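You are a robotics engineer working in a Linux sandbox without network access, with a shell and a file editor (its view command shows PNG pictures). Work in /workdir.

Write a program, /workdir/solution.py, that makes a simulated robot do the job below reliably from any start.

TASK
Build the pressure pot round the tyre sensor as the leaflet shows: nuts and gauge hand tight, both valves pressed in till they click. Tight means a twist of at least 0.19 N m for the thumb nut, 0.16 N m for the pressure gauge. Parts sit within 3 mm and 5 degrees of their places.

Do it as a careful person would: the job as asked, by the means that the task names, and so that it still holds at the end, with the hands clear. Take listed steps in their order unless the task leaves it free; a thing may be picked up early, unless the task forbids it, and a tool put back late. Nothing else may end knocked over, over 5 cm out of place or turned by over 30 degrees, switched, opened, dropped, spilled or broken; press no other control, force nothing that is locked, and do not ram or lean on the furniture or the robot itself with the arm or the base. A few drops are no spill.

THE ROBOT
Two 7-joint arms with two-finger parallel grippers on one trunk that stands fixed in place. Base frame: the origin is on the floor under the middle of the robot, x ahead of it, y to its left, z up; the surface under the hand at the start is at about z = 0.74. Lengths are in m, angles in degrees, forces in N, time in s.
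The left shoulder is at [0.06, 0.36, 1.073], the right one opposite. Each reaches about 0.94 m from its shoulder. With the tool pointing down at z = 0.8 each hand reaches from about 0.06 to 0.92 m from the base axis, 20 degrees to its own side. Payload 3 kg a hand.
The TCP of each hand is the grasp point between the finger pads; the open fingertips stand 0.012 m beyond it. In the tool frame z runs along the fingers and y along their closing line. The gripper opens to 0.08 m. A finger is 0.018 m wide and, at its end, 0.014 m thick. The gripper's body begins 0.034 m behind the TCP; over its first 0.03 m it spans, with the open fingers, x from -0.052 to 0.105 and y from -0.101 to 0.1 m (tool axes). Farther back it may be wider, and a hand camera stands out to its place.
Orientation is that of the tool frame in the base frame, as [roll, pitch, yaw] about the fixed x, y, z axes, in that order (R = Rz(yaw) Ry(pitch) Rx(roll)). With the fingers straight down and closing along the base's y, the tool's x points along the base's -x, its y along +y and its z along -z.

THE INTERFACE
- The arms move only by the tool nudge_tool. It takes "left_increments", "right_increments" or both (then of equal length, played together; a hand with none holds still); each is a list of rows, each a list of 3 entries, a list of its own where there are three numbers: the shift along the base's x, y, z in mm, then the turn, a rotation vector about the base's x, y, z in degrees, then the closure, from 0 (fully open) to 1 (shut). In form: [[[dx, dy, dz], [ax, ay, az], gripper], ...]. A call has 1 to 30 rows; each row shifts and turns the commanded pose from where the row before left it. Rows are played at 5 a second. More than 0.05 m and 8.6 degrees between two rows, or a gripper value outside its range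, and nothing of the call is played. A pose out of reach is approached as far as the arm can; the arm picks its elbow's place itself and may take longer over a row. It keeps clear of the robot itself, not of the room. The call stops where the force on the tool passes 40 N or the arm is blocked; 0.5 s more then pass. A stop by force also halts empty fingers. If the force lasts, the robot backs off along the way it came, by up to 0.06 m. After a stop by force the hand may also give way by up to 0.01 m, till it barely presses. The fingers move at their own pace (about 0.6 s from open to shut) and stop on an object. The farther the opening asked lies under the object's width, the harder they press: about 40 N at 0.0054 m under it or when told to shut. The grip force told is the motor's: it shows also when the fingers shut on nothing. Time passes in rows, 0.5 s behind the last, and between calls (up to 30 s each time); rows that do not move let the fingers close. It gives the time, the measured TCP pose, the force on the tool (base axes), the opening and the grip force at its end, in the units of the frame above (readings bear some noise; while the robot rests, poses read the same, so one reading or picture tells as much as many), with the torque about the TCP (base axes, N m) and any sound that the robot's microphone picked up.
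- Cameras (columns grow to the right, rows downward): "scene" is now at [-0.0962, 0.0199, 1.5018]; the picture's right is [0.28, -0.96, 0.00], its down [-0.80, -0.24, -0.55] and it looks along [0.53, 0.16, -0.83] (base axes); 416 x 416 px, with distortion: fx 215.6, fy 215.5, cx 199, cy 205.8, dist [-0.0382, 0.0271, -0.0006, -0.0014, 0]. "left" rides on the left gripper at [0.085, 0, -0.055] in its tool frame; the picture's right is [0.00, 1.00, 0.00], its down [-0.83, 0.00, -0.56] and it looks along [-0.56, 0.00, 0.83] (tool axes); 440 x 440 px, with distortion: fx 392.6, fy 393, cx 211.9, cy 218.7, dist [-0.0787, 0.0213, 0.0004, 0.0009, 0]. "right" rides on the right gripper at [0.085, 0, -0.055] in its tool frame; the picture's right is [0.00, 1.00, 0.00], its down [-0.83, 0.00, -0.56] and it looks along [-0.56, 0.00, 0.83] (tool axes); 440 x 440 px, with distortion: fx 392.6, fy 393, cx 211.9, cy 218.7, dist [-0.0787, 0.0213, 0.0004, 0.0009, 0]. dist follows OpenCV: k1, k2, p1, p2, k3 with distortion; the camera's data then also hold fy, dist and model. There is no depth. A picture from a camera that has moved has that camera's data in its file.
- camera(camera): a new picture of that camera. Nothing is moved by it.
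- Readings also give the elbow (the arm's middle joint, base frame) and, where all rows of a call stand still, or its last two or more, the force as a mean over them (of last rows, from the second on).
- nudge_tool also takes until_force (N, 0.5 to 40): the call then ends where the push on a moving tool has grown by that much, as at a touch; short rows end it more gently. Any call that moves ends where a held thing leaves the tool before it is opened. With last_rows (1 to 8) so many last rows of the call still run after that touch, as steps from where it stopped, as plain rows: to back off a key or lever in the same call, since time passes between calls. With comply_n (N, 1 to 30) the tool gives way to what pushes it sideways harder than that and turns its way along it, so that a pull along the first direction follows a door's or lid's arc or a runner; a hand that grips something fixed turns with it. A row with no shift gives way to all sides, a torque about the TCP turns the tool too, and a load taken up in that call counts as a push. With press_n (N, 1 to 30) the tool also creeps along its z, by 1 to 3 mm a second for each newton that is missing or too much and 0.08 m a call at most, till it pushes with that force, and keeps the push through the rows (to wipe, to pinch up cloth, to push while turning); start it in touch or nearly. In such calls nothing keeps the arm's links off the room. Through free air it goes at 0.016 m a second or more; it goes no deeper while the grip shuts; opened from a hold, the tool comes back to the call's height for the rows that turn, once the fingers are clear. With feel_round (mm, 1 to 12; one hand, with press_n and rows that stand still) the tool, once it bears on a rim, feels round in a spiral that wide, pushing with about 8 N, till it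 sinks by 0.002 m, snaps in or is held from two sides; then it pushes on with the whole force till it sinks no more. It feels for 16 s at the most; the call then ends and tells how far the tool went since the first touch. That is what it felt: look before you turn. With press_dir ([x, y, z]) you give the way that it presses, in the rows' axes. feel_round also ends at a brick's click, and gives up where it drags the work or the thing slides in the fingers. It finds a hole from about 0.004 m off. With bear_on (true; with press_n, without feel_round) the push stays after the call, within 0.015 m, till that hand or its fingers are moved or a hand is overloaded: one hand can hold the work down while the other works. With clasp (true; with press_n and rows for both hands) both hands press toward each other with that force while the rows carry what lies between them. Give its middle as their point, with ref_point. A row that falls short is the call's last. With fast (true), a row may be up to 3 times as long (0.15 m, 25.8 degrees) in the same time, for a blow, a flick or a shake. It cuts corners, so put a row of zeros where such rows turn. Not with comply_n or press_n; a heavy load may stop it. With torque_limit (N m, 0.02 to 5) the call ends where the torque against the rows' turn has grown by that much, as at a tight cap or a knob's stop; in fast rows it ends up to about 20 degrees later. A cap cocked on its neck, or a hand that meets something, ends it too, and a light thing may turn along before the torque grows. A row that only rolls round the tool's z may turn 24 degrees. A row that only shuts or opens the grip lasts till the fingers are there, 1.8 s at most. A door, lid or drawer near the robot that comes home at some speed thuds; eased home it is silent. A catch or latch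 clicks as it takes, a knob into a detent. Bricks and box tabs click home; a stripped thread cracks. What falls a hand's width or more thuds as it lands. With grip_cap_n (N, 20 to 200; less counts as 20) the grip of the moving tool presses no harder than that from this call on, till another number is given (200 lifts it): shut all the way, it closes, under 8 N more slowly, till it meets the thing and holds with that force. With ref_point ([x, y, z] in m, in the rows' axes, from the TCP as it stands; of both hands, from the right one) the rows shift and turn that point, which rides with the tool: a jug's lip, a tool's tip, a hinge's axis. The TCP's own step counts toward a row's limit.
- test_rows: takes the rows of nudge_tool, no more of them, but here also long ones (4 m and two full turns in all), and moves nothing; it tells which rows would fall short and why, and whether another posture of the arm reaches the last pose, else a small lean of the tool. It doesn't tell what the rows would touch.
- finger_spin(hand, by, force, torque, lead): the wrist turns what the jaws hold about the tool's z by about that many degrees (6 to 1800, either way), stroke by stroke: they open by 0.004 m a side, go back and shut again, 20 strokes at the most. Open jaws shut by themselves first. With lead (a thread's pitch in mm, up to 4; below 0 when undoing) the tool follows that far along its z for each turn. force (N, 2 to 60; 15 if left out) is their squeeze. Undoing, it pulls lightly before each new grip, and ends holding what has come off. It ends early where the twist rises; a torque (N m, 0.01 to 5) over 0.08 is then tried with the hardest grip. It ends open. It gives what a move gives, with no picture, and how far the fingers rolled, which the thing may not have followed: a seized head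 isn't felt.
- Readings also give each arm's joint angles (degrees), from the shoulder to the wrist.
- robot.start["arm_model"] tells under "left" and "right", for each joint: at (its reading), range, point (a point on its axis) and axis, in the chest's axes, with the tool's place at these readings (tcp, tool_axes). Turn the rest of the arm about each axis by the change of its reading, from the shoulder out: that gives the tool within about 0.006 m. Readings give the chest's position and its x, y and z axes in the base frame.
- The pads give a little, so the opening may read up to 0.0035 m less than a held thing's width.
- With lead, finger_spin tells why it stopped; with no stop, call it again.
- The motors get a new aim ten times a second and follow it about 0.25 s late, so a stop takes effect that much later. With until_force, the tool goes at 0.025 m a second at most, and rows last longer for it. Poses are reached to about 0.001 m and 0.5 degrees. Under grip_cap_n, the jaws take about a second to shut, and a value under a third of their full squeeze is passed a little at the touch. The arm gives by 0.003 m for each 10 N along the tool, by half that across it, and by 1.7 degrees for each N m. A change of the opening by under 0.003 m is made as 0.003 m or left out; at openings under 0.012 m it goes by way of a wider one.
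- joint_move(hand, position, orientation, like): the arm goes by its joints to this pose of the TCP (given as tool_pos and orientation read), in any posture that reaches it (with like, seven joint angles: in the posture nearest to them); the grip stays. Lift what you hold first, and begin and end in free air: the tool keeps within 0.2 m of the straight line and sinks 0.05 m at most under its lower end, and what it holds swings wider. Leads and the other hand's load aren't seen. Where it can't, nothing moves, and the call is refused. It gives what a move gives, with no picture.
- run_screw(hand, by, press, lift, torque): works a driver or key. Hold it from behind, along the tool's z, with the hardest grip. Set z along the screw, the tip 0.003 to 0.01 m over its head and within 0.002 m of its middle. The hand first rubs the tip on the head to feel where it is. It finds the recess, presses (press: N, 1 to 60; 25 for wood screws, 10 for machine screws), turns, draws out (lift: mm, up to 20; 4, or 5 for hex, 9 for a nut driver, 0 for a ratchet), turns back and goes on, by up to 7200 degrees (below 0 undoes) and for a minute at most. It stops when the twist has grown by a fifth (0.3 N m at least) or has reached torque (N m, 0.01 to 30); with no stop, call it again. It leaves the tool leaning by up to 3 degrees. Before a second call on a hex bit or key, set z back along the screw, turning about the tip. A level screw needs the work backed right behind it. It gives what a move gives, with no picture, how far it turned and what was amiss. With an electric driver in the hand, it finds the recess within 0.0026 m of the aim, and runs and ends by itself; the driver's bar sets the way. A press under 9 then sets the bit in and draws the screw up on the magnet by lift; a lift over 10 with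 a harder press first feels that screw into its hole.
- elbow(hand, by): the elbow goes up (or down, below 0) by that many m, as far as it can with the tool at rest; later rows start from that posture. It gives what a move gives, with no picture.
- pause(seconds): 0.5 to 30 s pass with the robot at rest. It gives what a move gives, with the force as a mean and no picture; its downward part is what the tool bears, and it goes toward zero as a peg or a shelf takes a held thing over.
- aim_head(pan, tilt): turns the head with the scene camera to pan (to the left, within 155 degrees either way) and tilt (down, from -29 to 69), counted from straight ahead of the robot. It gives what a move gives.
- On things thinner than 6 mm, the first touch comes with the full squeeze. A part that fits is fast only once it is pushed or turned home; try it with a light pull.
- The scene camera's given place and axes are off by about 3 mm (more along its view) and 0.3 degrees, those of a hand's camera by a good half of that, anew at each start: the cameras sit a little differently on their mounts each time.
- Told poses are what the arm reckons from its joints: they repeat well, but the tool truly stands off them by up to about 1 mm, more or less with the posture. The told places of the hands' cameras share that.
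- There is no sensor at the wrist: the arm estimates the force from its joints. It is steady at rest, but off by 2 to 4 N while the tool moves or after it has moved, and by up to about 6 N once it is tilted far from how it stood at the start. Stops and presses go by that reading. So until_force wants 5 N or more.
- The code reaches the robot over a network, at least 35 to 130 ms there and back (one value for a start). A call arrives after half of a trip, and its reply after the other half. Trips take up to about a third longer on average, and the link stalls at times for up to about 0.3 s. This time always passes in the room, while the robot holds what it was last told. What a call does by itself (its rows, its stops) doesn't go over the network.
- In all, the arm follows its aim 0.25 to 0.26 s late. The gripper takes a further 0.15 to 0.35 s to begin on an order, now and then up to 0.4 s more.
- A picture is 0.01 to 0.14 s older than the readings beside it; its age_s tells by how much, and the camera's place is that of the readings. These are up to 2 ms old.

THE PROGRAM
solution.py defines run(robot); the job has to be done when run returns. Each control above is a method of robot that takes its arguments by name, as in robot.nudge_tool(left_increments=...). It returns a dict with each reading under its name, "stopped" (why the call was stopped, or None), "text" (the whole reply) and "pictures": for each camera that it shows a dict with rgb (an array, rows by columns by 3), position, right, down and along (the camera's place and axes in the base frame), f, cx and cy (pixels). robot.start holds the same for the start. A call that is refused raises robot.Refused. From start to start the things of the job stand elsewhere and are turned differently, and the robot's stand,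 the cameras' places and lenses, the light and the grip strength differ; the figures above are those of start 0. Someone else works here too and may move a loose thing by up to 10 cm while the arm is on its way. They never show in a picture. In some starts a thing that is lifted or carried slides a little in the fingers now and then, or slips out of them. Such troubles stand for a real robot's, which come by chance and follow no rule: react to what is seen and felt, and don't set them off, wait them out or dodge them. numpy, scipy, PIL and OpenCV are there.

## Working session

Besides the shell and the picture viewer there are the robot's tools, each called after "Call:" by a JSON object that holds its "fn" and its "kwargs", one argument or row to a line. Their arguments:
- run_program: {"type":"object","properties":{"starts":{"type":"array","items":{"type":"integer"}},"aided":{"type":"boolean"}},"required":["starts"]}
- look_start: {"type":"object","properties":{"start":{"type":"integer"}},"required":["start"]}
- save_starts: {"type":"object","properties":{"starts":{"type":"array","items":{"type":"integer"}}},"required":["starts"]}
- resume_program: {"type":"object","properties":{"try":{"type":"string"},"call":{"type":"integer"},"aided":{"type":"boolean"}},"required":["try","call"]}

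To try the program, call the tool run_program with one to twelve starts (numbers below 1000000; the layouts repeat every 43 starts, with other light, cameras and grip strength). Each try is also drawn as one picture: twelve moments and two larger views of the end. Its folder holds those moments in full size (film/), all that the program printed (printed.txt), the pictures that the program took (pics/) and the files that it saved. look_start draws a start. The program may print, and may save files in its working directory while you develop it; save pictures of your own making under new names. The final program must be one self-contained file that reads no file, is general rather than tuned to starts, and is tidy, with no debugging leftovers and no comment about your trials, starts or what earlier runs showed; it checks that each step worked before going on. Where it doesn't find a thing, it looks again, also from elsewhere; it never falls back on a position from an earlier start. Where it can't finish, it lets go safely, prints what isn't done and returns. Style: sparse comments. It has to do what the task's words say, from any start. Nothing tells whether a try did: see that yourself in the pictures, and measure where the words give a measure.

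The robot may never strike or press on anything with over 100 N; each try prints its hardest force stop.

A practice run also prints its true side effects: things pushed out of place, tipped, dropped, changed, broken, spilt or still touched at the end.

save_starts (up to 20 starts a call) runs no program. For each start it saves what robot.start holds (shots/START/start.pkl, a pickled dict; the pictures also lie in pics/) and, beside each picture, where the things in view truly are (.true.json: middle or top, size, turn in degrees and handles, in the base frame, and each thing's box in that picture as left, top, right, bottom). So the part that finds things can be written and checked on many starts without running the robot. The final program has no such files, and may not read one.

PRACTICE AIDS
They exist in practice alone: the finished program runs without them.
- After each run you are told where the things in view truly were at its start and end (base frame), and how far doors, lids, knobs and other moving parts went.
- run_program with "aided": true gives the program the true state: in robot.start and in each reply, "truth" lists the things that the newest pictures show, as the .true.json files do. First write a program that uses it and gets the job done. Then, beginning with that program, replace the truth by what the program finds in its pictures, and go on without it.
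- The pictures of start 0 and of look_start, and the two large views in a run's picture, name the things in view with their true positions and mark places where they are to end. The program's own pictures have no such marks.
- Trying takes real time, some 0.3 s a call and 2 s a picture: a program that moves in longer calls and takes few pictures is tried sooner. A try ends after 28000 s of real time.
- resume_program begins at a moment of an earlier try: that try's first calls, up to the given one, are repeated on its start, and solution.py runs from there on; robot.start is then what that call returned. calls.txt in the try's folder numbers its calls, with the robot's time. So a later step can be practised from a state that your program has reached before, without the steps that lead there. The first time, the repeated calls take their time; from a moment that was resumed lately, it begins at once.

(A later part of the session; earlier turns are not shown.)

```bash
cd /workdir; cat src/h_handle.py
```

```text
class Hold:
    """A way to grip a thing: the tool's pose in the thing's frame, and the jaws' width on it and before."""

    def __init__(self, tool, width, play, cost=0.0, squeeze=200, skims=False):
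        self.tool, self.width, self.gape, self.cost = tool, width, width + play, cost
        self.squeeze, self.skims = squeeze, skims

    def fits(self, opening):
        return self.width - 4.5 < opening < self.width + 2


def leaning(point, depth, lean=0.0, roll=0.0):
    """The tool leaning about its closing line, with the point this deep between the pads."""
    return ahead(pose(point, turn(Z, roll) @ turn(Y, lean) @ DOWN), -depth)


def side_holds(height, width, leans, depths, cost=0.0, plays=(14, 6), frame=np.eye(4), squeeze=200):
    """Holds that close along the frame's y at this height on its z."""
    return [Hold(frame @ leaning(height * Z, depth, lean), width, play, cost + min(abs(lean), 90) / 45 + depth / 8 + (14 - play) / 6, squeeze)
            for lean in leans for depth in depths for play in plays]


def end_holds(length, depths, squeeze=200):
    across = np.array([Y, Z, X]).T
    return [Hold(ahead(pose(length / 2 * Z, across @ turn(Z, roll)), -depth), length, 10, depth / 3, squeeze) for roll in (0, 180) for depth in depths]


def wall_holds(radius, height, width):
    return [Hold(leaning([0, radius, height], TIP, roll=roll), width, 12) for roll in (0, 180)]


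def skim_hold(lean, play):
    """The fingertips, or their lower corners, on a washer that lies flat."""
    point = [-5.5 * np.sign(lean), 0, 0.6 + 9 * abs(np.sin(np.radians(lean)))]
    return Hold(leaning(point, TIP, lean), 17.6, play, 3 + abs(lean) / 6 + (10 - play) / 3, 20, skims=True)


def both_ways(*leans):
    return sorted({wrap(sense * lean) for lean in leans for sense in (1, -1)})


def clears(kind, hold):
    """Whether the hand in this hold keeps off the rest of the thing."""
    return distance(shell(SHAPES[kind], 3), [(PALM + fingers(hold.width + 1), hold.tool)]).min() > 0


VALVE_LEANS = (0, 20, -20, 50, 57, 63, 69, 76, 90, -50)
ODD_LEANS = (-65, -90, *both_ways(110, 135, 155, 180))
ALL_LEANS = both_ways(*range(20, 181, 20), 90)
HOLDS = {
    "safety valve": side_holds(30, 19.7, VALVE_LEANS, (4, 7.5)) + side_holds(35, 19.7, (57, 63, 69, 76), (7.5,), 0.3),
    "filler valve": side_holds(23.5, 17.6, VALVE_LEANS, (4, 7.5)) + side_holds(27, 17.6, (57, 63, 69), (8.5,), 0.5)
    + side_holds(40.5, 7.2, (63, 69, 76), (7.5,), 9),
    "sensor": [Hold(leaning([x, 0, 7], TIP, lean, roll), 66.2, 13, abs(lean) / 20 + abs(x) / 5)
               for x in (0, 4, 6, 7.5) for lean in (0, 12, -12) for roll in (0, 180)],
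    "seal": wall_holds(52.35, 1.5, 8.1),
    "tube": wall_holds(51.45, TUBE_HEIGHT - 13, 6.1),
    "lid": [Hold(leaning([0, 0, LID_PLATE + 4], TIP, roll=roll), 32, 16) for roll in range(0, 120, 15)],
    "washer": [Hold(leaning([0, 0, -4.5], TIP), 17.6, 10, squeeze=20), *[skim_hold(lean, play) for lean in (0, 15, -15, -25, 30, 42) for play in (10, 4)]],
    "nut": [Hold(leaning([0, 0, 5], TIP), 25.2, play, (14 - play) / 6) for play in (14, 6)],
    "gauge": [Hold(leaning([0, 0, 23], TIP), 50.4, 16)],
}
# Holds that only serve to put a thing down again in a better way.
LOOSE_HOLDS = {
    "safety valve": side_holds(28, 19.7, ODD_LEANS, (4, 7.5)) + side_holds(17, 15.7, (-90, 90), (7.5,))
    + side_holds(0, 6.8, (-90, 90), (8.5,)) + end_holds(37.7, (8, 10.5)),
    "filler valve": side_holds(21, 17.6, ODD_LEANS, (4, 7.5)) + side_holds(13, 17.6, (-90, 90), (7.5,))
    + side_holds(41, 7.2, (-90, 90), (7.5,)) + end_holds(47.7, (8, 10.5)),
    "sensor": [hold for frame, width, cost in [(flat(0, 0, 7, a), 66.2, 0) for a in (0, 180)] + [(flat(0, y, 7, a), 29.2, 1) for y in (-22, 22) for a in (90, 270)]
               + [(pose((0, y, 6.6), turn(Z, a) @ turn(X, 90)), 13.2, 1) for y in (-23, 23) for a in (0, 180)]
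               for hold in side_holds(0, width, [0, *ALL_LEANS], (9,), cost, (10,), frame)],
    "lid": [hold for roll in range(0, 120, 30) for hold in side_holds(LID_TOP - 9, 32, both_ways(20, 40, 60), (7,), 1, (12,), flat(0, 0, 0, roll))],
    "washer": side_holds(1.5, 17.6, both_ways(50, 70, 90, 110, 130), (8,), 1, (10, 4), squeeze=20),
    "nut": side_holds(10, 25.2, both_ways(12, 24, 36, 48, 62, 75, 90, 110, 130, 155, 180), (3, 6.5))
    + side_holds(10.5, 25.2, both_ways(24, 36, 48, 62, 90), (9,), 1, (6,)) + end_holds(14.5, (9, 13)),
    "gauge": side_holds(29, 50.4, [0, *ALL_LEANS], (2, 7.5), 0, (12,)),
}
LOOSE_HOLDS = {kind: [hold for hold in holds if clears(kind, hold)] for kind, holds in LOOSE_HOLDS.items()}
SPINS = {kind: [turn(Z, a) for a in range(0, 360, step)]
         for kind, step in (dict.fromkeys(SHAPES, 15) | {"sensor": 360, "lid": 120, "seal": 6, "tube": 6}).items()}


def levelled(thing):
    """A round thing's pose, spun about its axis so that its y lies level."""
    axis = thing.T[:3, 2]
    if len(SPINS[thing.kind]) < 4 or angle(axis, Z) < 3:
        return thing.T
    y = unit(np.cross(Z, axis + 1e-6 * X))
    return pose(thing.T[:3, 3], np.array([np.cross(y, axis), y, axis]).T)


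def standing(kind, R, spot):
    """The pose of a thing that touches the surface at this spot in this attitude."""
    low = (np.vstack([apply(piece.at, piece.corners) for piece in SHAPES[kind]]) @ R.T)[:, 2].min()
    return pose(spot - (R @ MIDDLES[kind]) * [1, 1, 0] - low * Z, R)


class Plan:
    """Which hand takes a thing in which hold, turned how far about the thing's axis."""

    def __init__(self, cost=np.inf, arm=None, hold=None, spin=np.eye(3)):
        self.cost, self.arm, self.hold, self.spin = cost, arm, hold, spin


class Handler(Finder):
    """Picks things up and puts them down."""

    def holder(self, thing):
        return next((arm for arm in self.arms if arm.held is thing), None)

    def rate_spins(self, arm, thing, T, hold, opening, rise=0.0):
        """For each turn of a thing about its axis, the cost of holding it at this pose."""
        poses = np.array([T @ pose(R=R) @ hold.tool for R in SPINS[thing.kind]])
        return self.rate(arm, poses, opening, [thing], rise) + (abs(poses[:, 2, 1]) * 12) ** 2 / 3

    def plan_take(self, arm, thing, T, hold):
        cost = self.rate_spins(arm, thing, T, hold, hold.gape)
        return Plan(cost.min() + hold.cost, arm, hold, SPINS[thing.kind][cost.argmin()])

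    def plan_askew(self, thing, holds):
        """Grips a little off the thing's axes, for where the true ones have no room."""
        axis, plans = thing.T[:3, 2], []
        level = swing(axis, axis * [1, 1, 0]) if abs(axis[2]) < 0.35 else np.eye(3)
        for skew, spin in itertools.product((0, 10, -10), (0, 5, 10)):
            T = pose(thing.centre, turn(Z, skew) @ level) @ pose(-thing.centre) @ thing.T @ pose(R=turn(Z, spin))
            for plan in (self.plan_take(arm, thing, T, hold) for hold in holds for arm in self.arms):
                hold = copy.copy(plan.hold)
                hold.tool = inv(thing.T) @ T @ pose(R=plan.spin) @ hold.tool
                plans.append(Plan(plan.cost + abs(skew) / 10, plan.arm, hold))
        return plans

    def endings(self, thing, goal):
        """The hands and holds with which a thing can be put at a pose, cheapest first."""
        plans = [Plan(self.rate_spins(arm, thing, goal, hold, hold.width + 6, 25).min(), arm, hold)
                 for hold in HOLDS[thing.kind] for arm in self.arms]
        return sorted((plan for plan in plans if np.isfinite(plan.cost)), key=lambda plan: plan.cost + plan.hold.cost)

    def plan(self, thing, T, endings):
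        """The cheapest way to take a thing from a pose to one of these endings in one grip."""
        best = Plan()
        for end in endings:
            rest = end.cost + bool(thing.views and thing.views[0].arm is not end.arm) - end.arm.side * T[1, 3] / 400 + 1.5
            if rest + end.hold.cost < best.cost:
                plan = self.plan_take(end.arm, thing, T, end.hold)
                plan.cost += rest
                best = min(best, plan, key=lambda plan: plan.cost)
        return best

    def free_spots(self, thing):
        """Roomy places on the board, and on the lid once it is on."""
        world = self.world
        grid = apply(world.board, np.mgrid[-125:126:25, -350:351:25, :1].reshape(3, -1).T)
        bodies = [(BOARD[1:], world.board), (LEAFLET, world.leaflet)] + [other.body for other in world.things if other is not thing]
        room = np.minimum(distance(grid + 6 * Z, bodies), distance(grid + 60 * Z, bodies)) - RADII[thing.kind]
        merit = np.minimum(room, 70) - 0.12 * np.linalg.norm(grid[:, :2] - [480, 0], axis=1)
        spots = []
        for k in np.argsort(-merit):
            if room[k] > 12 and len(spots) < 3 and gap(grid[k], thing.centre) > 30 and all(gap(grid[k], spot) > 110 for spot in spots):
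                spots.append(grid[k])
        lids = [lid for lid in world.all("lid") if lid.seat is not None and thing.kind == "nut"]
        return spots + [apply(lid.T, 38 * heading(a) + LID_PLATE * Z) for lid in lids for a in (60, 180, 300)]

    def plan_stand(self, valve, takes, T, onward):
        """The cheapest of these grips for standing a valve in its holder, and its pose there."""
        best, final = Plan(), None
        for take in takes:
            if take.cost + onward < best.cost:
                total = take.cost + onward + self.rate_spins(take.arm, valve, T, take.hold, take.hold.width + 6, 25)
                if total.min() < best.cost:
                    best, final = Plan(total.min(), take.arm, take.hold, take.spin), T @ pose(R=SPINS[valve.kind][total.argmin()])
        return best, final

    def plan_restage(self, thing, takes, endings):
        """The cheapest of these grips for laying a thing down where it can be taken for its goal, and its pose at letting go."""
        kind = thing.kind
        lying, drop = "valve" in kind, 6 if kind == "washer" else 0
        tips = (0, 12, -12, 24, -24) if lying or kind == "nut" else (0,)
        options = [(yaw, side, tip) for yaw in range(0, 360, 30) for side in ((90, -90) if lying else (0,)) for tip in tips]
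        takes, onward = sorted(takes, key=lambda take: take.cost)[:30], {}
        best, final, stands, from_upright = Plan(), None, [], np.inf
        if lying:
            upright = self.world.board @ HOLDERS[kind].at @ pose((HOLDER_TOP - VALVE_STEM) * Z)
            stands, from_upright = self.endings(thing, upright), self.plan(thing, upright, endings).cost + 1
            best, final = self.plan_stand(thing, takes, upright, from_upright)
        for number, spot in enumerate(self.free_spots(thing)):
            poses = np.array([standing(kind, turn(Z, yaw) @ turn(Y, side + tip), spot + drop * Z) for yaw, side, tip in options])
            for take in takes:
                if not take.cost + 1 < best.cost:
                    break
                total = take.cost + number / 3 + self.rate(take.arm, poses @ take.hold.tool, take.hold.width + 6, [thing], 25)
                total += np.array([abs(tip) * (0.6 if spot[2] > BOARD_Z + 5 else 0.15) for _, _, tip in options])
                for k in np.argsort(total)[:6]:
                    if not total[k] + 1 < best.cost:
                        break
                    yaw, side, _ = options[k]
                    key = number, (yaw + side) % 360 if lying or kind in ("sensor", "lid") else 0
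                    if key not in onward:
                        laid = standing(kind, turn(Z, yaw) @ turn(Y, side), spot)
                        onward[key] = self.plan(thing, laid, endings).cost
                        if onward[key] > from_upright + 4:
                            onward[key] = min(onward[key], from_upright + self.plan(thing, laid, stands).cost)
                    if total[k] + onward[key] < best.cost:
                        best, final = Plan(total[k] + onward[key], take.arm, take.hold, take.spin), poses[k]
        return best, final

    def plan_shift(self, thing, takes):
        """The cheapest of these grips for just taking a thing out into the open, as near to upright as may be, and its pose there."""
        tools = [turn(Z, yaw) @ turn(Y, lean) @ DOWN for yaw in range(0, 360, 45) for lean in range(-40, 61, 10)]
        best, final, wanted = Plan(), None, 90 * ("valve" in thing.kind)
        for take, spot in itertools.product(sorted(takes, key=lambda take: take.cost)[:16], self.free_spots(thing)[:2]):
            if take.cost < best.cost:
                poses = np.array([standing(thing.kind, R @ take.hold.tool[:3, :3].T, spot + 6 * Z * (thing.kind == "washer")) for R in tools])
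                total = take.cost + self.rate(take.arm, poses @ take.hold.tool, take.hold.width + 6, [thing], 25)
                total += [abs(angle(T[:3, 2], Z) - wanted) / 4 for T in poses]
                if total.min() < best.cost:
                    best, final = Plan(total.min(), take.arm, take.hold, take.spin), poses[total.argmin()]
        return best, final

    def choose(self, thing, endings, impatience):
        """How to take a thing: for one of these endings, or else to lay it down again at the pose given with the plan."""
        plan = self.plan(thing, thing.T, endings)
        if plan.cost < 9:
            return plan, None
        holds = HOLDS[thing.kind] + LOOSE_HOLDS.get(thing.kind, [])
        takes = [self.plan_take(arm, thing, thing.T, hold) for hold in holds for arm in self.arms]
        detour, final = self.plan_restage(thing, takes, endings)
        if min(plan.cost, detour.cost) > 25:
            takes += self.plan_askew(thing, holds)
            detour, final = self.plan_restage(thing, takes, endings)
        if not plan.arm and not detour.arm:
            detour, final = self.plan_shift(thing, takes)
        log("restage", r1(plan.cost), r1(detour.cost), six(thing.T))  #D
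        return (detour, final) if detour.cost + impatience < plan.cost else (plan, None)

    def fingertip_pose(self, points, stroke, skip, leans=(0, 10, -10)):
        """A hand and its pose for pushing down on one of these points with shut fingers, with room for this stroke."""
        poses = np.array([leaning(point, TIP, lean, roll) @ pose(8 * X * np.sign(lean) * (abs(lean) > 10))
                          for point in points for lean in leans for roll in range(0, 360, 15)])
        options = [(np.max([self.rate(arm, pose(d) @ poses, opening, skip) for d, opening in ((0 * Z, 0), (stroke, 0), (25 * Z, 80))], 0)
                    + 200 * (1 + poses[:, 2, 2]) + gap(arm.aim[:3, 3], points[0]) / 300, arm) for arm in self.arms]
        cost, arm = min(options, key=lambda option: option[0].min())
        if not np.isfinite(cost.min()):
            raise Unreachable("there is no way to press there")
        return arm, poses[cost.argmin()]

    def drag(self, thing):
        """Press on a thing that has no room for the fingers round it and draw it out into the open."""
        world, body = self.world, apply(thing.T, shell(thing.shape, 3))
        others = [(BOARD[int(world.ground(thing.centre) > TABLE_Z):], world.board), *world.showing([thing])]
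        stroke = max((35 * heading(a) for a in range(0, 360, 15)),
                     key=lambda d: sum(np.sort(distance(body + share * d, others))[:len(body) // 8].mean() for share in (0.2, 0.6, 1)))
        crown = body[np.linalg.norm((body - thing.centre)[:, :2], axis=1) < 10]
        top = np.array([*thing.centre[:2], crown[:, 2].max()])
        arm, T = self.fingertip_pose([top, top + 4 * unit(stroke)], stroke, [thing], (0, 20, -20, 35, 45))
        self.travel(arm, shifted(T, 25 * Z))
        arm.grip(0)
        arm.line(shifted(T, 5 * Z))
        if arm.guarded(shifted(T, max(-9, world.ground(top) - top[2]) * Z), 5, 1.2):
            arm.play(between(arm.aim, shifted(arm.aim, stroke), 3), press_n=6, press_dir=[0, 0, -1])
            thing.T = shifted(thing.T, stroke)
        log("drag", r1(stroke), six(T), six(arm.tool), news(self.link.state))  #D
        thing.upset = True
        arm.line(shifted(arm.aim, 30 * Z), 8)
        arm.grip(80)

    def fetch(self, thing, goal):
        """Get the thing into a hand so that it can be put at its goal."""
        endings = self.endings(thing, goal)
        if not endings:
            raise Unreachable(f"there is no room for a hand at the place of the {thing.kind}")
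        for attempt in range(9):
            arm = self.holder(thing)
            if arm and any(end.arm is arm and end.hold is arm.grasp for end in endings) and arm.mishaps < 2:
                return arm
            if arm:
                self.put_away(arm, endings)
            try:
                self.pick_up(thing, endings, attempt)
            except Gone as gone:
                print(gone)
                self.find_again(thing)
        raise Trouble(f"the {thing.kind} could not be picked up")

    def pick_up(self, thing, endings, impatience):
        self.measure(thing, self.plan(thing, levelled(thing), endings).arm)
        thing.T = levelled(thing)
        plan, final = self.choose(thing, endings, impatience)
        if not plan.arm:
            return self.drag(thing)
        self.take(thing, plan)
        log("fetched", plan.arm.name, r1(plan.cost), "open", r1(plan.arm.opening), six(plan.hold.tool))  #D
        if final is not None:
            self.set_down(plan.arm, final)

    def put_away(self, arm, endings=()):
        thing, takes = arm.held, [Plan(0, arm, arm.grasp)]
        final = self.plan_restage(thing, takes, endings)[1] if endings else None
        final = self.plan_shift(thing, takes)[1] if final is None else final
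        if final is None:
            raise Unreachable(f"there is no place to put the {thing.kind} down")
        self.set_down(arm, final)

    def set_down(self, arm, T):
        bore = VALVE_STEM if "valve" in arm.held.kind and T[2, 2] > 0.9 else 0
        self.travel(arm, shifted(T @ inv(arm.hold), (20 + bore / 2) * Z))
        self.study_grip(arm, arm.picture())
        goal = T @ inv(arm.hold)
        arm.line(shifted(goal, (6 + bore) * Z))
        if bore:
            arm.trim(shifted(goal, (3 + bore) * Z))
        if arm.guarded(shifted(arm.aim, (goal[2, 3] - 1.5 - arm.aim[2, 3]) * Z), 5, 1.5) and bore and arm.tool[2, 3] > goal[2, 3] + 5:
            arm.feel_in()
        arm.held.upset |= T[2, 2] < 0.98
        self.release(arm, arm.grasp.gape)

    def take(self, thing, plan):
        arm, hold = plan.arm, plan.hold
        thing.T = thing.T @ pose(R=plan.spin)
        if arm.closure:
            arm.grip(80)
        self.travel(arm, ahead(thing.T @ hold.tool, -STANDOFF))
        self.confirm(thing, arm.picture())
        goal = thing.T @ hold.tool
        arm.grip(hold.gape)
        arm.line(ahead(goal, -STANDOFF + 8))
        if not (arm.guarded(ahead(goal, -4), 9) or arm.guarded(goal, 9, 1.2)):
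            arm.trim(goal, 0.5, 2)
        elif np.linalg.norm(arm.tool[:3, 3] - goal[:3, 3]) < 2.5:
            arm.play([ahead(arm.aim, -1)])
        else:
            self.release(arm, hold.gape)
            raise Gone(f"the fingers met something on the way to the {thing.kind}")
        if hold.skims and arm.guarded(ahead(arm.aim, 5), 5, 1):
            goal = ahead(goal, (inv(goal) @ arm.tool)[2, 3] - 0.6)
        miss = (inv(arm.tool) @ goal)[:3, 3]
        arm.grip(0, grip_cap_n=hold.squeeze)
        if not hold.fits(arm.opening):
            self.release(arm, hold.gape)
            raise Gone(f"the fingers did not close on the {thing.kind}")
        self.world.things.remove(thing)
        arm.held, arm.hold, arm.grasp, arm.mishaps = thing, pose(miss * [1, 0, 1]) @ inv(hold.tool), hold, 0
        arm.line(shifted(arm.aim, 30 * Z), 8)

    def release(self, arm, opening):
        """Let go and draw the hand back along its fingers."""
        thing, arm.held = arm.held, None
        if thing:
            thing.T, thing.views = arm.tool @ arm.hold, []
            self.world.things.append(thing)
        if arm.tool[2, 3] > arm.aim[2, 3] + 0.8:
            arm.play([pose(arm.tool[:3, 3], arm.aim[:3, :3])])
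        arm.grip(opening)
        arm.line(ahead(arm.aim, -14), 7)
        arm.line(ahead(arm.aim, 14 - STANDOFF))
        arm.grip(80, grip_cap_n=200)

    def study_grip(self, arm, view):
        """Measure how the thing really lies between the pads, allowing for a slide."""
        local, kind = view.from_tool(), arm.held.kind
        pinch = pose((0, 0, 6))
        shape = placed(SHAPES[kind], inv(pinch) @ arm.hold)
        spread = [1, 0.3, 1, 6 if kind == "washer" else 0.7, 3, 0.7]

        def settle(start):
            return fit([local], shape, start, spread, (6, 4, 2, 1.2, 0.8), spacing=2.5)

        T, share = settle(pinch)
        if share < 0.6:
            down = -view.tool[2, :3] * [1, 0, 1]
            slides = [pose(R=turn(Y, a)) for a in (-25, -15, -7, 7, 15, 25)] + [pose(d * down) for d in (-4, 4, 8)]
            slid = settle(max((settle(pinch @ slide) for slide in slides), key=lambda found: found[1])[0])
            T, share = slid if slid[1] > share + 0.08 else (T, share)
        arm.hold = T @ inv(pinch) @ arm.hold
        log("grip", r1(share, 2), six(T @ inv(pinch)), r1(arm.opening))  #D
```

```bash
cd /workdir; cat src/i_job.py src/j_run.py
```

```text
# The twists asked for, with a margin for what the wrist can feel, and the turn of each last stroke.
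TIGHT = {"nut": 0.19, "gauge": 0.16}
TWIST_MARGINS = {"nut": 0.085, "gauge": 0.06}
STROKES = {"nut": 24, "gauge": 3}


class Fitter(Handler):
    """Brings parts to their seats on the base."""

    @property
    def base(self):
        return self.world.all("base")[0]

    @property
    def fitted(self):
        return [thing for thing in self.world.things if thing.seat is not None]

    def move_base(self, T):
        self.base.T = T
        for thing in self.fitted:
            thing.T = T @ thing.seat

    def sight_base(self, views):
        """Correct the base's pose from these views; tells whether they bear it out."""
        lids = [thing for thing in self.fitted if thing.kind == "lid"]
        middle = pose(MIDDLES["base"])
        shape = placed(self.base.shape + [piece for lid in lids for piece in placed(lid.shape, lid.seat)], inv(middle))
        T, share = fit(views, shape, self.base.T @ middle, [2, 2, 0.4, 0.05, 0.05, 1], (4, 2, 1.2, 0.8),
                       self.world.bodies([self.base, *lids]), 2.0)
        log("base", r1(share, 2), six(inv(self.base.T) @ T @ inv(middle)))  #D
        borne_out = share > (0.34 if gap(T[:3, 3], self.base.centre) < 2.5 else 0.45)
        if borne_out:
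            self.move_base(T @ inv(middle))
        return borne_out

    def over(self, arm, seat, height):
        return shifted(self.base.T @ seat @ inv(arm.hold), height * Z)

    def height(self, arm, seat):
        """How far the held thing is over its seat."""
        return float((arm.tool @ arm.hold)[2, 3] - (self.base.T @ seat)[2, 3])

    def bring(self, thing, seat, entry, drop=0.0):
        """Fetch a thing and hold it lined up just over the height at which it meets the pot."""
        goal = shifted(self.base.T @ seat, drop * Z)
        arm = self.fetch(thing, goal)
        cost = self.rate_spins(arm, thing, goal, arm.grasp, arm.grasp.width + 6, 25)
        seat = seat @ pose(R=SPINS[thing.kind][cost.argmin()])
        if thing.kind in ("nut", "gauge"):
            seat = seat @ pose(R=turn(Z, 280 - arm.chain.roll_room(arm.easiest(self.over(arm, seat, entry)))[0]))
        if thing.kind == "lid":
            T = self.over(arm, seat, entry + 50)
            aside = shifted(T, -70 * T[:3, 0])
            if np.isfinite(self.strain(arm, aside[None])[0]):
                self.travel(arm, aside)
                self.survey_grip(arm, True)
        self.travel(arm, self.over(arm, seat, entry + 10))
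        self.survey_grip(arm, thing.kind != "lid")
        arm.line(self.over(arm, seat, entry + 3))
        self.survey_grip(arm, thing.kind != "lid")
        arm.trim(self.over(arm, seat, entry + 3))
        return arm, seat

    def survey_grip(self, arm, with_base):
        view = arm.picture()
        self.study_grip(arm, view)
        view.covers = view.covers + [(arm.held.shape, view.tool @ arm.hold)]
        if with_base and not self.sight_base([view]):
            raise Trouble("the base is not where it was")
        snap(f"{self.step:02d}_{int(self.link.state['time_s'])}", view, [self.base.body, *[t.body for t in self.fitted], (arm.held.shape, view.tool @ arm.hold)])  #D

    def lower(self, arm, seat, height, force=7, stride=1.5):
        """Lower the held thing straight down to this height or a touch; gives the height that it got to."""
        arm.guarded(shifted(arm.aim, (height - self.height(arm, seat)) * Z), force, stride)
        log("lower", bool(self.link.state["stopped"]), r1(apply(inv(self.base.T @ seat), (arm.tool @ arm.hold)[:3, 3])), r1(arm.reading("force")))  #D
        return self.height(arm, seat)

    def slide_on(self, arm, seat, entry, height):
        """Get the held thing past its entry and down to this height over its seat."""
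        for attempt in range(3):
            if attempt:
                arm.feel_in()
            if self.lower(arm, seat, height) < (entry + height) / 2:
                return
        raise Trouble(f"the {arm.held.kind} does not go in")

    def let_go(self, arm, seat):
        thing = arm.held
        thing.seat = seat
        self.release(arm, arm.grasp.width + 7)
        thing.T = self.base.T @ seat

    def inspect(self, thing):
        """Look how a fitted thing lies; gives its pose against its seat."""
        views = self.two_views(thing)
        self.sight_base(views)
        due, covers = self.base.T @ thing.seat, self.world.bodies([thing])
        found = [refit(thing.kind, shifted(due, lift * Z), views, [1.5, 1.5, 2, 2, 2, 2], covers, (4, 3, 2, 1.2, 0.8)) for lift in (0, 4, 8)]
        thing.T, share = max(found, key=lambda fitted: fitted[1])
        log("inspect", r1(share, 2), six(inv(due) @ thing.T), versus(thing))  #D
        snap(f"{self.step:02d}_in", views[0], [thing.body, *covers])  #D
        if share < LEAST_EDGES[thing.kind]:
            seat, thing.seat = thing.seat, None
            self.measure(thing)
            thing.seat = seat
        return inv(due) @ thing.T

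    def check_seat(self, thing, seat):
        """Make sure that a thing sits in its place; one that only stands proud is pressed down."""
        off = self.inspect(thing)
        if thing.kind in ("seal", "tube", "lid") and np.linalg.norm(off[:2, 3]) < 4 and 1.8 < off[2, 3] < 16:
            self.tamp(thing)
            off = self.inspect(thing)
        turned = np.linalg.norm(rotvec(off[:3, :3])) if thing.kind == "sensor" else angle(off[:3, 2], Z)
        if thing.kind == "washer" and np.linalg.norm(off[:2, 3]) < 3.5 and off[2, 3] > -4:
            off, turned = np.eye(4), 0
        if np.linalg.norm(off[:2, 3]) > 2.8 or abs(off[2, 3]) > 2.2 or turned > 4:
            thing.seat = None
            raise Trouble(f"the {thing.kind} does not sit in its place")
        thing.seat = thing.seat @ off

    def tamp(self, thing):
        """Press on a round thing where it stands highest."""
        top, radius = (LID_PLATE, 45) if thing.kind == "lid" else (SEAL_HEIGHT if thing.kind == "seal" else TUBE_HEIGHT, 52)
        points = apply(thing.T, [radius * heading(a) + top * Z for a in range(0, 360, 15)])
        level = max(apply(self.base.T @ thing.seat, top * Z)[2] - 1, BOARD_Z + DISC_TOP + 1)
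        arm, T = self.fingertip_pose(points[np.argsort(-points[:, 2])[:7]], 0 * Z, self.fitted[2:])
        self.travel(arm, shifted(T, 25 * Z))
        arm.grip(0)
        arm.line(shifted(T, 5 * Z))
        arm.guarded(shifted(T, (level + TIP - T[2, 3]) * Z), 9, 1.5)
        arm.line(shifted(T, 30 * Z), 8)
        arm.grip(80)


class Builder(Fitter):
    """The steps of the leaflet."""

    step = 0

    def put_valve(self, valve, seat):
        arm, seat = self.bring(valve, seat, SOCKET_TOP - seat[2, 3])
        width = 2.5 if self.lower(arm, seat, 3) > 9.5 else 1.5
        for _ in range(2):
            arm.feel_in(width, 13)
            log("depth", r1(self.height(arm, seat)))  #D
            if self.height(arm, seat) < -3:
                break
            if self.height(arm, seat) < 8:
                return self.let_go(arm, seat)
            width += 1
        raise Trouble(f"the {valve.kind} does not go into its socket")

    def press_home(self, valve, seat):
        """Push a valve that stands in its socket with shut fingers, bringing it upright on the way."""
        length = 2 * MIDDLES[valve.kind]
        top = apply(valve.T, length)
        arm, T = self.fingertip_pose([top], -2 * Z, [valve])
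        self.travel(arm, shifted(T, 25 * Z))
        view = arm.picture()
        self.sight_base([view])
        T = shifted(T, apply(valve.T, length) - top)
        pivot = pose(2 * Z)
        stance, share = fit([view], placed(valve.shape, inv(pivot)), shifted(valve.T, 5.5 * Z) @ pivot, [0.3, 0.3, 0.8, 4, 4, 0],
                            (6, 4, 2, 1.2, 0.8), [self.base.body], 2)
        lean = (apply(stance @ inv(pivot), length) - apply(valve.T, length)) * [1, 1, 0]
        log("lean", r1(share, 2), r1(lean), six(inv(valve.T) @ stance @ inv(pivot)))  #D
        snap(f"{self.step:02d}_lean", view, [self.base.body, (valve.shape, stance @ inv(pivot))])  #D
        if share < 0.35:
            valve.seat = None
            raise Gone(f"the {valve.kind} does not stand in its socket")
        arm.grip(0)
        arm.line(shifted(T, lean + 12 * Z))
        arm.trim(shifted(T, lean + 12 * Z))
        heard, slack = len(self.link.sounds), arm.reading("force")[2]
        arm.guarded(shifted(arm.aim, -14 * Z), 6, 1.5)
        log("touch", r1((arm.tool - T)[:3, 3]), r1(arm.reading("force")))  #D
        arm.play(between(arm.aim, shifted(arm.aim, -3 * Z), 1))
        sways = [1.8 * heading(a) for a in range(0, 720, 120)]
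        aside = np.zeros(3)
        for _ in range(20):
            push = arm.reading("force")[2] - slack
            if push > 29:
                if not sways:
                    break
                aside = sways.pop()
            drift = (T[:3, 3] + aside - arm.tool[:3, 3]) * [1, 1, 0]
            reply = arm.play(between(arm.aim, shifted(arm.aim, np.clip(0.8 * drift, -2, 2) - np.clip((32 - push) / 3, 0, 2.5) * Z), 1.2))
            if reply["stopped"] or self.link.sounds[heard:] or arm.tool[2, 3] < T[2, 3] - 4:
                break
        log("push", _, r1(push), len(sways), r1((arm.tool - T)[:3, 3]), r1(arm.reading("force")))  #D
        proud = arm.tool[2, 3] - T[2, 3]
        arm.line(shifted(T, 30 * Z), 8)
        arm.grip(80)
        if not (abs(proud) < 2 or self.link.sounds[heard:] and abs(proud) < 3.5):
            valve.seat = seat if -3.5 < proud < 9 else None
            raise Trouble(f"the {valve.kind} did not click")

    def put_sensor(self, sensor, seat):
        arm, seat = self.bring(sensor, seat, 7, 0.5)
        self.slide_on(arm, seat, 6, 0.8)
        self.let_go(arm, seat)

    def put_ring(self, ring, seat):
        entry = ROD_TOP - seat[2, 3]
        drop = DISC_TOP - PLATE_TOP - 1 if seat[2, 3] < PLATE_TOP + 1 else 0.3
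        arm, seat = self.bring(ring, seat, entry, drop)
        near = max(drop, DISC_TOP - seat[2, 3]) + 4
        self.lower(arm, seat, near, 7, 4)
        self.survey_grip(arm, True)
        arm.trim(self.over(arm, seat, near))
        self.lower(arm, seat, drop - 3)
        self.let_go(arm, seat)

    def put_on_rods(self, thing, seat):
        entry = ROD_TOP - seat[2, 3]
        arm, seat = self.bring(thing, seat, entry, 2 if thing.kind == "lid" else 6)
        self.slide_on(arm, seat, entry, -1 if thing.kind == "lid" else max(2, TIP + 1 - arm.hold[2, 3]))
        self.let_go(arm, seat)

    def screw_on(self, thing, seat):
        self.run_down(self.start_thread(thing, seat), thing)

    def check_thread(self, thing, seat):
        """Make sure that a nut or the gauge is on its thread and all the way down."""
        for attempt in range(2):
            if attempt:
                self.run_down(self.regrip(thing), thing)
            off = self.inspect(thing)
            if np.linalg.norm(off[:2, 3]) > 3 or angle(off[:3, 2], Z) > 8:
                thing.seat = None
                raise Trouble(f"the {thing.kind} is not on its thread")
            thing.seat = shifted(thing.seat, off[2, 3] * Z)
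            thing.T = self.base.T @ thing.seat
            if thing.seat[2, 3] < seat[2, 3] + 2.5:
                return
        raise Trouble(f"the {thing.kind} does not come down on its seat")

    def start_thread(self, thing, seat):
        """Set a nut or the gauge on its thread and give it its first turn."""
        entry = (ROD_TOP if thing.kind == "nut" else LID_LEVEL + LID_TOP) - seat[2, 3]
        arm, seat = self.bring(thing, seat, entry)
        if self.lower(arm, seat, 2) > entry - (4 if thing.kind == "nut" else 0.5):
            arm.feel_in(2.5, 5)
        for _ in range(4):
            if arm.chain.roll_room(arm.joints)[0] < 80:
                break
            if arm.play([arm.aim @ pose(R=turn(Z, 21 * k)) for k in (1, 2, 3)], press_n=5)["stopped"]:
                break
            log("roll", r1(apply(inv(self.base.T @ seat), (arm.tool @ arm.hold)[:3, 3])), r1(arm.reading("force")), r1(arm.opening))  #D
        for _ in range(2):
            before = self.height(arm, seat)
            if not arm.guarded(shifted(arm.aim, 6 * Z), 6, 1.5):
                raise Trouble(f"the {thing.kind} does not take to its thread")
            after = self.height(arm, seat)
            log("pull", r1(before), r1(after), r1(arm.reading("force")))  #D
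            arm.play([arm.aim], press_n=2)
            if after < min(before + 2.5, entry - 2):
                break
        thing.seat, thing.T, arm.held = seat, self.base.T @ seat, None
        self.world.things.append(thing)
        return arm

    def regrip(self, thing):
        """Bring open fingers round a thing that is on its thread."""
        plan = min((self.plan_take(arm, thing, thing.T, HOLDS[thing.kind][0]) for arm in self.arms),
                   key=lambda plan: plan.cost + gap(plan.arm.aim[:3, 3], thing.centre) / 300)
        if not np.isfinite(plan.cost):
            raise Unreachable(f"there is no way to turn the {thing.kind}")
        arm, tool = plan.arm, pose(R=plan.spin) @ plan.hold.tool
        self.travel(arm, ahead(thing.T @ tool, -STANDOFF / 2))
        self.sight_base([arm.picture()])
        arm.grip(plan.hold.gape)
        if arm.guarded(thing.T @ tool, 9):
            self.release(arm, plan.hold.gape)
            raise Trouble(f"the fingers met something on the way to the {thing.kind}")
        arm.trim(thing.T @ tool, 0.5, 2)
        return arm

    def run_down(self, arm, thing):
        """Turn the thing between the fingers until it meets its seat."""
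        for _ in range(4):
            reply = self.link.call("finger_spin", hand=arm.name, by=1800, lead=1.0, force=30, torque=TIGHT[thing.kind] + 0.05)
            arm.aim, arm.closure = arm.tool, 1 - arm.opening / 80
            log("spin", r1(apply(inv(thing.T), arm.tool[:3, 3])), r1(arm.reading("force")), news(reply))  #D
            if reply["stopped"]:
                break
        self.release(arm, min(arm.opening + 4, 80))
        if "torque" not in (reply["stopped"] or ""):
            raise Trouble(f"the {thing.kind} does not run down to a stop: {reply['stopped']}")

    def tighten(self, thing, seat):
        """Turn on with the hardest grip; the twist on the thing is what the wrist's reading loses as the jaws open."""
        arm, kind, twists = self.regrip(thing), thing.kind, []
        gape = HOLDS[kind][0].gape - 6
        while len(twists) < 8 and max(twists, default=0) < TIGHT[kind] + TWIST_MARGINS[kind]:
            if arm.chain.roll_room(arm.joints)[0] < 50:
                arm.follow([arm.aim @ pose(R=turn(Z, -20 * k)) for k in range(1, 7)])
            arm.grip(0, grip_cap_n=200)
            if not HOLDS[kind][0].fits(arm.opening):
                break
            rolled = [arm.aim @ pose(R=turn(Z, STROKES[kind] * min(k, 6) / 6)) for k in range(1, 9)]
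            arm.play(rolled)
            held = arm.reading("torque")[2]
            arm.grip(gape)
            twists.append(held - arm.reading("torque")[2])
            log("wring", r1(twists[-1], 3), r1(held, 3), r1(arm.reading("force")), versus(thing))  #D
        self.release(arm, gape)
        if max(twists, default=0) < TIGHT[kind] + TWIST_MARGINS[kind] / 3:
            self.check_thread(thing, seat)
            raise Trouble(f"the {kind} has not come tight")
        print(f"{kind}: tightened with {max(twists):.2f} N m")

    def steps(self):
        """Each part in turn with its place on the base, how it is put there and how that is finished and checked."""
        top, screwing = LID_LEVEL + LID_PLATE, (self.check_thread, self.tighten)
        return [*[(kind, place - VALVE_STEM * Z, self.put_valve, self.press_home) for kind, place in SOCKETS.items()],
                ("sensor", (-6, 0, DISC_TOP), self.put_sensor, self.check_seat),
                ("seal", PLATE_TOP * Z, self.put_ring, self.check_seat),
                ("tube", (PLATE_TOP + SEAL_HEIGHT) * Z, self.put_ring, self.check_seat),
                ("seal", (LID_LEVEL - SEAL_HEIGHT) * Z, self.put_ring, self.check_seat),
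                ("lid", LID_LEVEL * Z, self.put_on_rods, self.check_seat),
                *[("washer", rod + top * Z, self.put_on_rods, self.check_seat) for rod in RODS],
                *[("nut", rod + (top + WASHER_HEIGHT) * Z, self.screw_on, finish) for finish in screwing for rod in RODS],
                *[("gauge", (LID_LEVEL + LID_TOP - GAUGE_STEM) * Z, self.screw_on, finish) for finish in screwing]]

    def build(self):
        for kind, place, put, finish in self.steps()[self.step:]:
            log("STEP", self.step, kind)  #D
            keep(self, "step")  #D
            there = [thing for thing in self.fitted if thing.kind == kind and np.linalg.norm(thing.seat[:3, 3] - place) < 20]
            self.see_through(there[0] if there else self.loose(kind), pose(place), put, finish)
            self.step += 1

    def withdraw(self):
        """Put down whatever is held and take the hands away."""
        for arm in self.arms:
            with contextlib.suppress(Trouble):
                arm.aim = arm.tool
                self.lift_clear(arm)
                if arm.held:
                    self.put_away(arm)
        for arm in self.arms:
            with contextlib.suppress(Trouble):
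                self.park(arm)

    def see_through(self, thing, seat, put, finish):
        for attempt in range(8):
            try:
                if attempt:
                    self.recover(thing, seat)
                if thing.seat is None:
                    put(thing, seat)
                return finish(thing, seat)
            except Trouble as trouble:
                print(f"{thing.kind}: {trouble}")
                log("TROUBLE", where(trouble))  #D
        raise Trouble(f"the {thing.kind} could not be fitted")

    def recover(self, thing, seat):
        """Get the hands clear and find out how things stand; what was lost right over its seat is first sought there."""
        lost = False
        for arm in self.arms:
            arm.aim, arm.mishaps, held = arm.tool, arm.mishaps + 1, arm.held
            if held and not arm.grasp.fits(arm.opening):
                self.release(arm, min(arm.opening + 8, 80))
            with contextlib.suppress(Unreachable):
                self.lift_clear(arm)
            lost |= held is not arm.held
        if lost and gap(thing.T[:3, 3], (self.base.T @ seat)[:3, 3]) < 4:
            thing.seat, thing.T = seat, self.base.T @ seat
        elif lost:
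            thing.T = resting(thing.kind, np.eye(3), thing.centre, self.world)
            self.find_again(thing)
        self.check_base()

    def lift_clear(self, arm):
        """Raise a hand over the rods; it lets go of a thing that the pot holds on to."""
        start, centre = arm.aim, apply(arm.aim @ arm.hold, MIDDLES[arm.held.kind]) if arm.held else None
        rise = BOARD_Z + ROD_TOP + 30 - min(start[2, 3], (start @ arm.hold)[2, 3] if arm.held else np.inf)
        if rise > 0 and arm.held and gap(centre, self.base.centre) < 110:
            if arm.guarded(shifted(start, rise * Z), 10):
                arm.play(between(arm.aim, start, 4))
                self.release(arm, arm.grasp.width + 7)
        elif rise > 0:
            arm.line(shifted(start, rise * Z), 8)

    def check_base(self):
        arm = next((arm for arm in self.arms if arm.held), None)
        if not self.sight_base(self.two_views(self.base, arm)):
            self.find_pot(arm)

    def find_pot(self, arm):
        """Go after a base that has been moved, taking it and all that is on it for one thing."""
        base, bare, parts = self.base, self.base.shape, self.fitted
        SHAPES["base"] = base.shape = bare + [piece for part in parts for piece in placed(part.shape, part.seat)]
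        self.world.things = [thing for thing in self.world.things if thing not in parts]
        try:
            self.measure(base, arm)
        finally:
            SHAPES["base"] = base.shape = bare
            self.world.things += parts
            self.move_base(base.T)
def run(robot):
    job = Builder(robot)
    begin(job)  #D
    try:
        job.survey()
        job.measure(job.loose("base"))
        job.build()
        epilogue(job)  #D
    except Trouble as trouble:
        print(f"Stopped: {trouble}.")
    finally:
        job.withdraw()
        left = [kind + (" (tightening)" if finish == job.tighten else "") for kind, _, _, finish in job.steps()[job.step:]]
        print("Not done: " + ", ".join(left) + "." if left else "The pot is built.")
```

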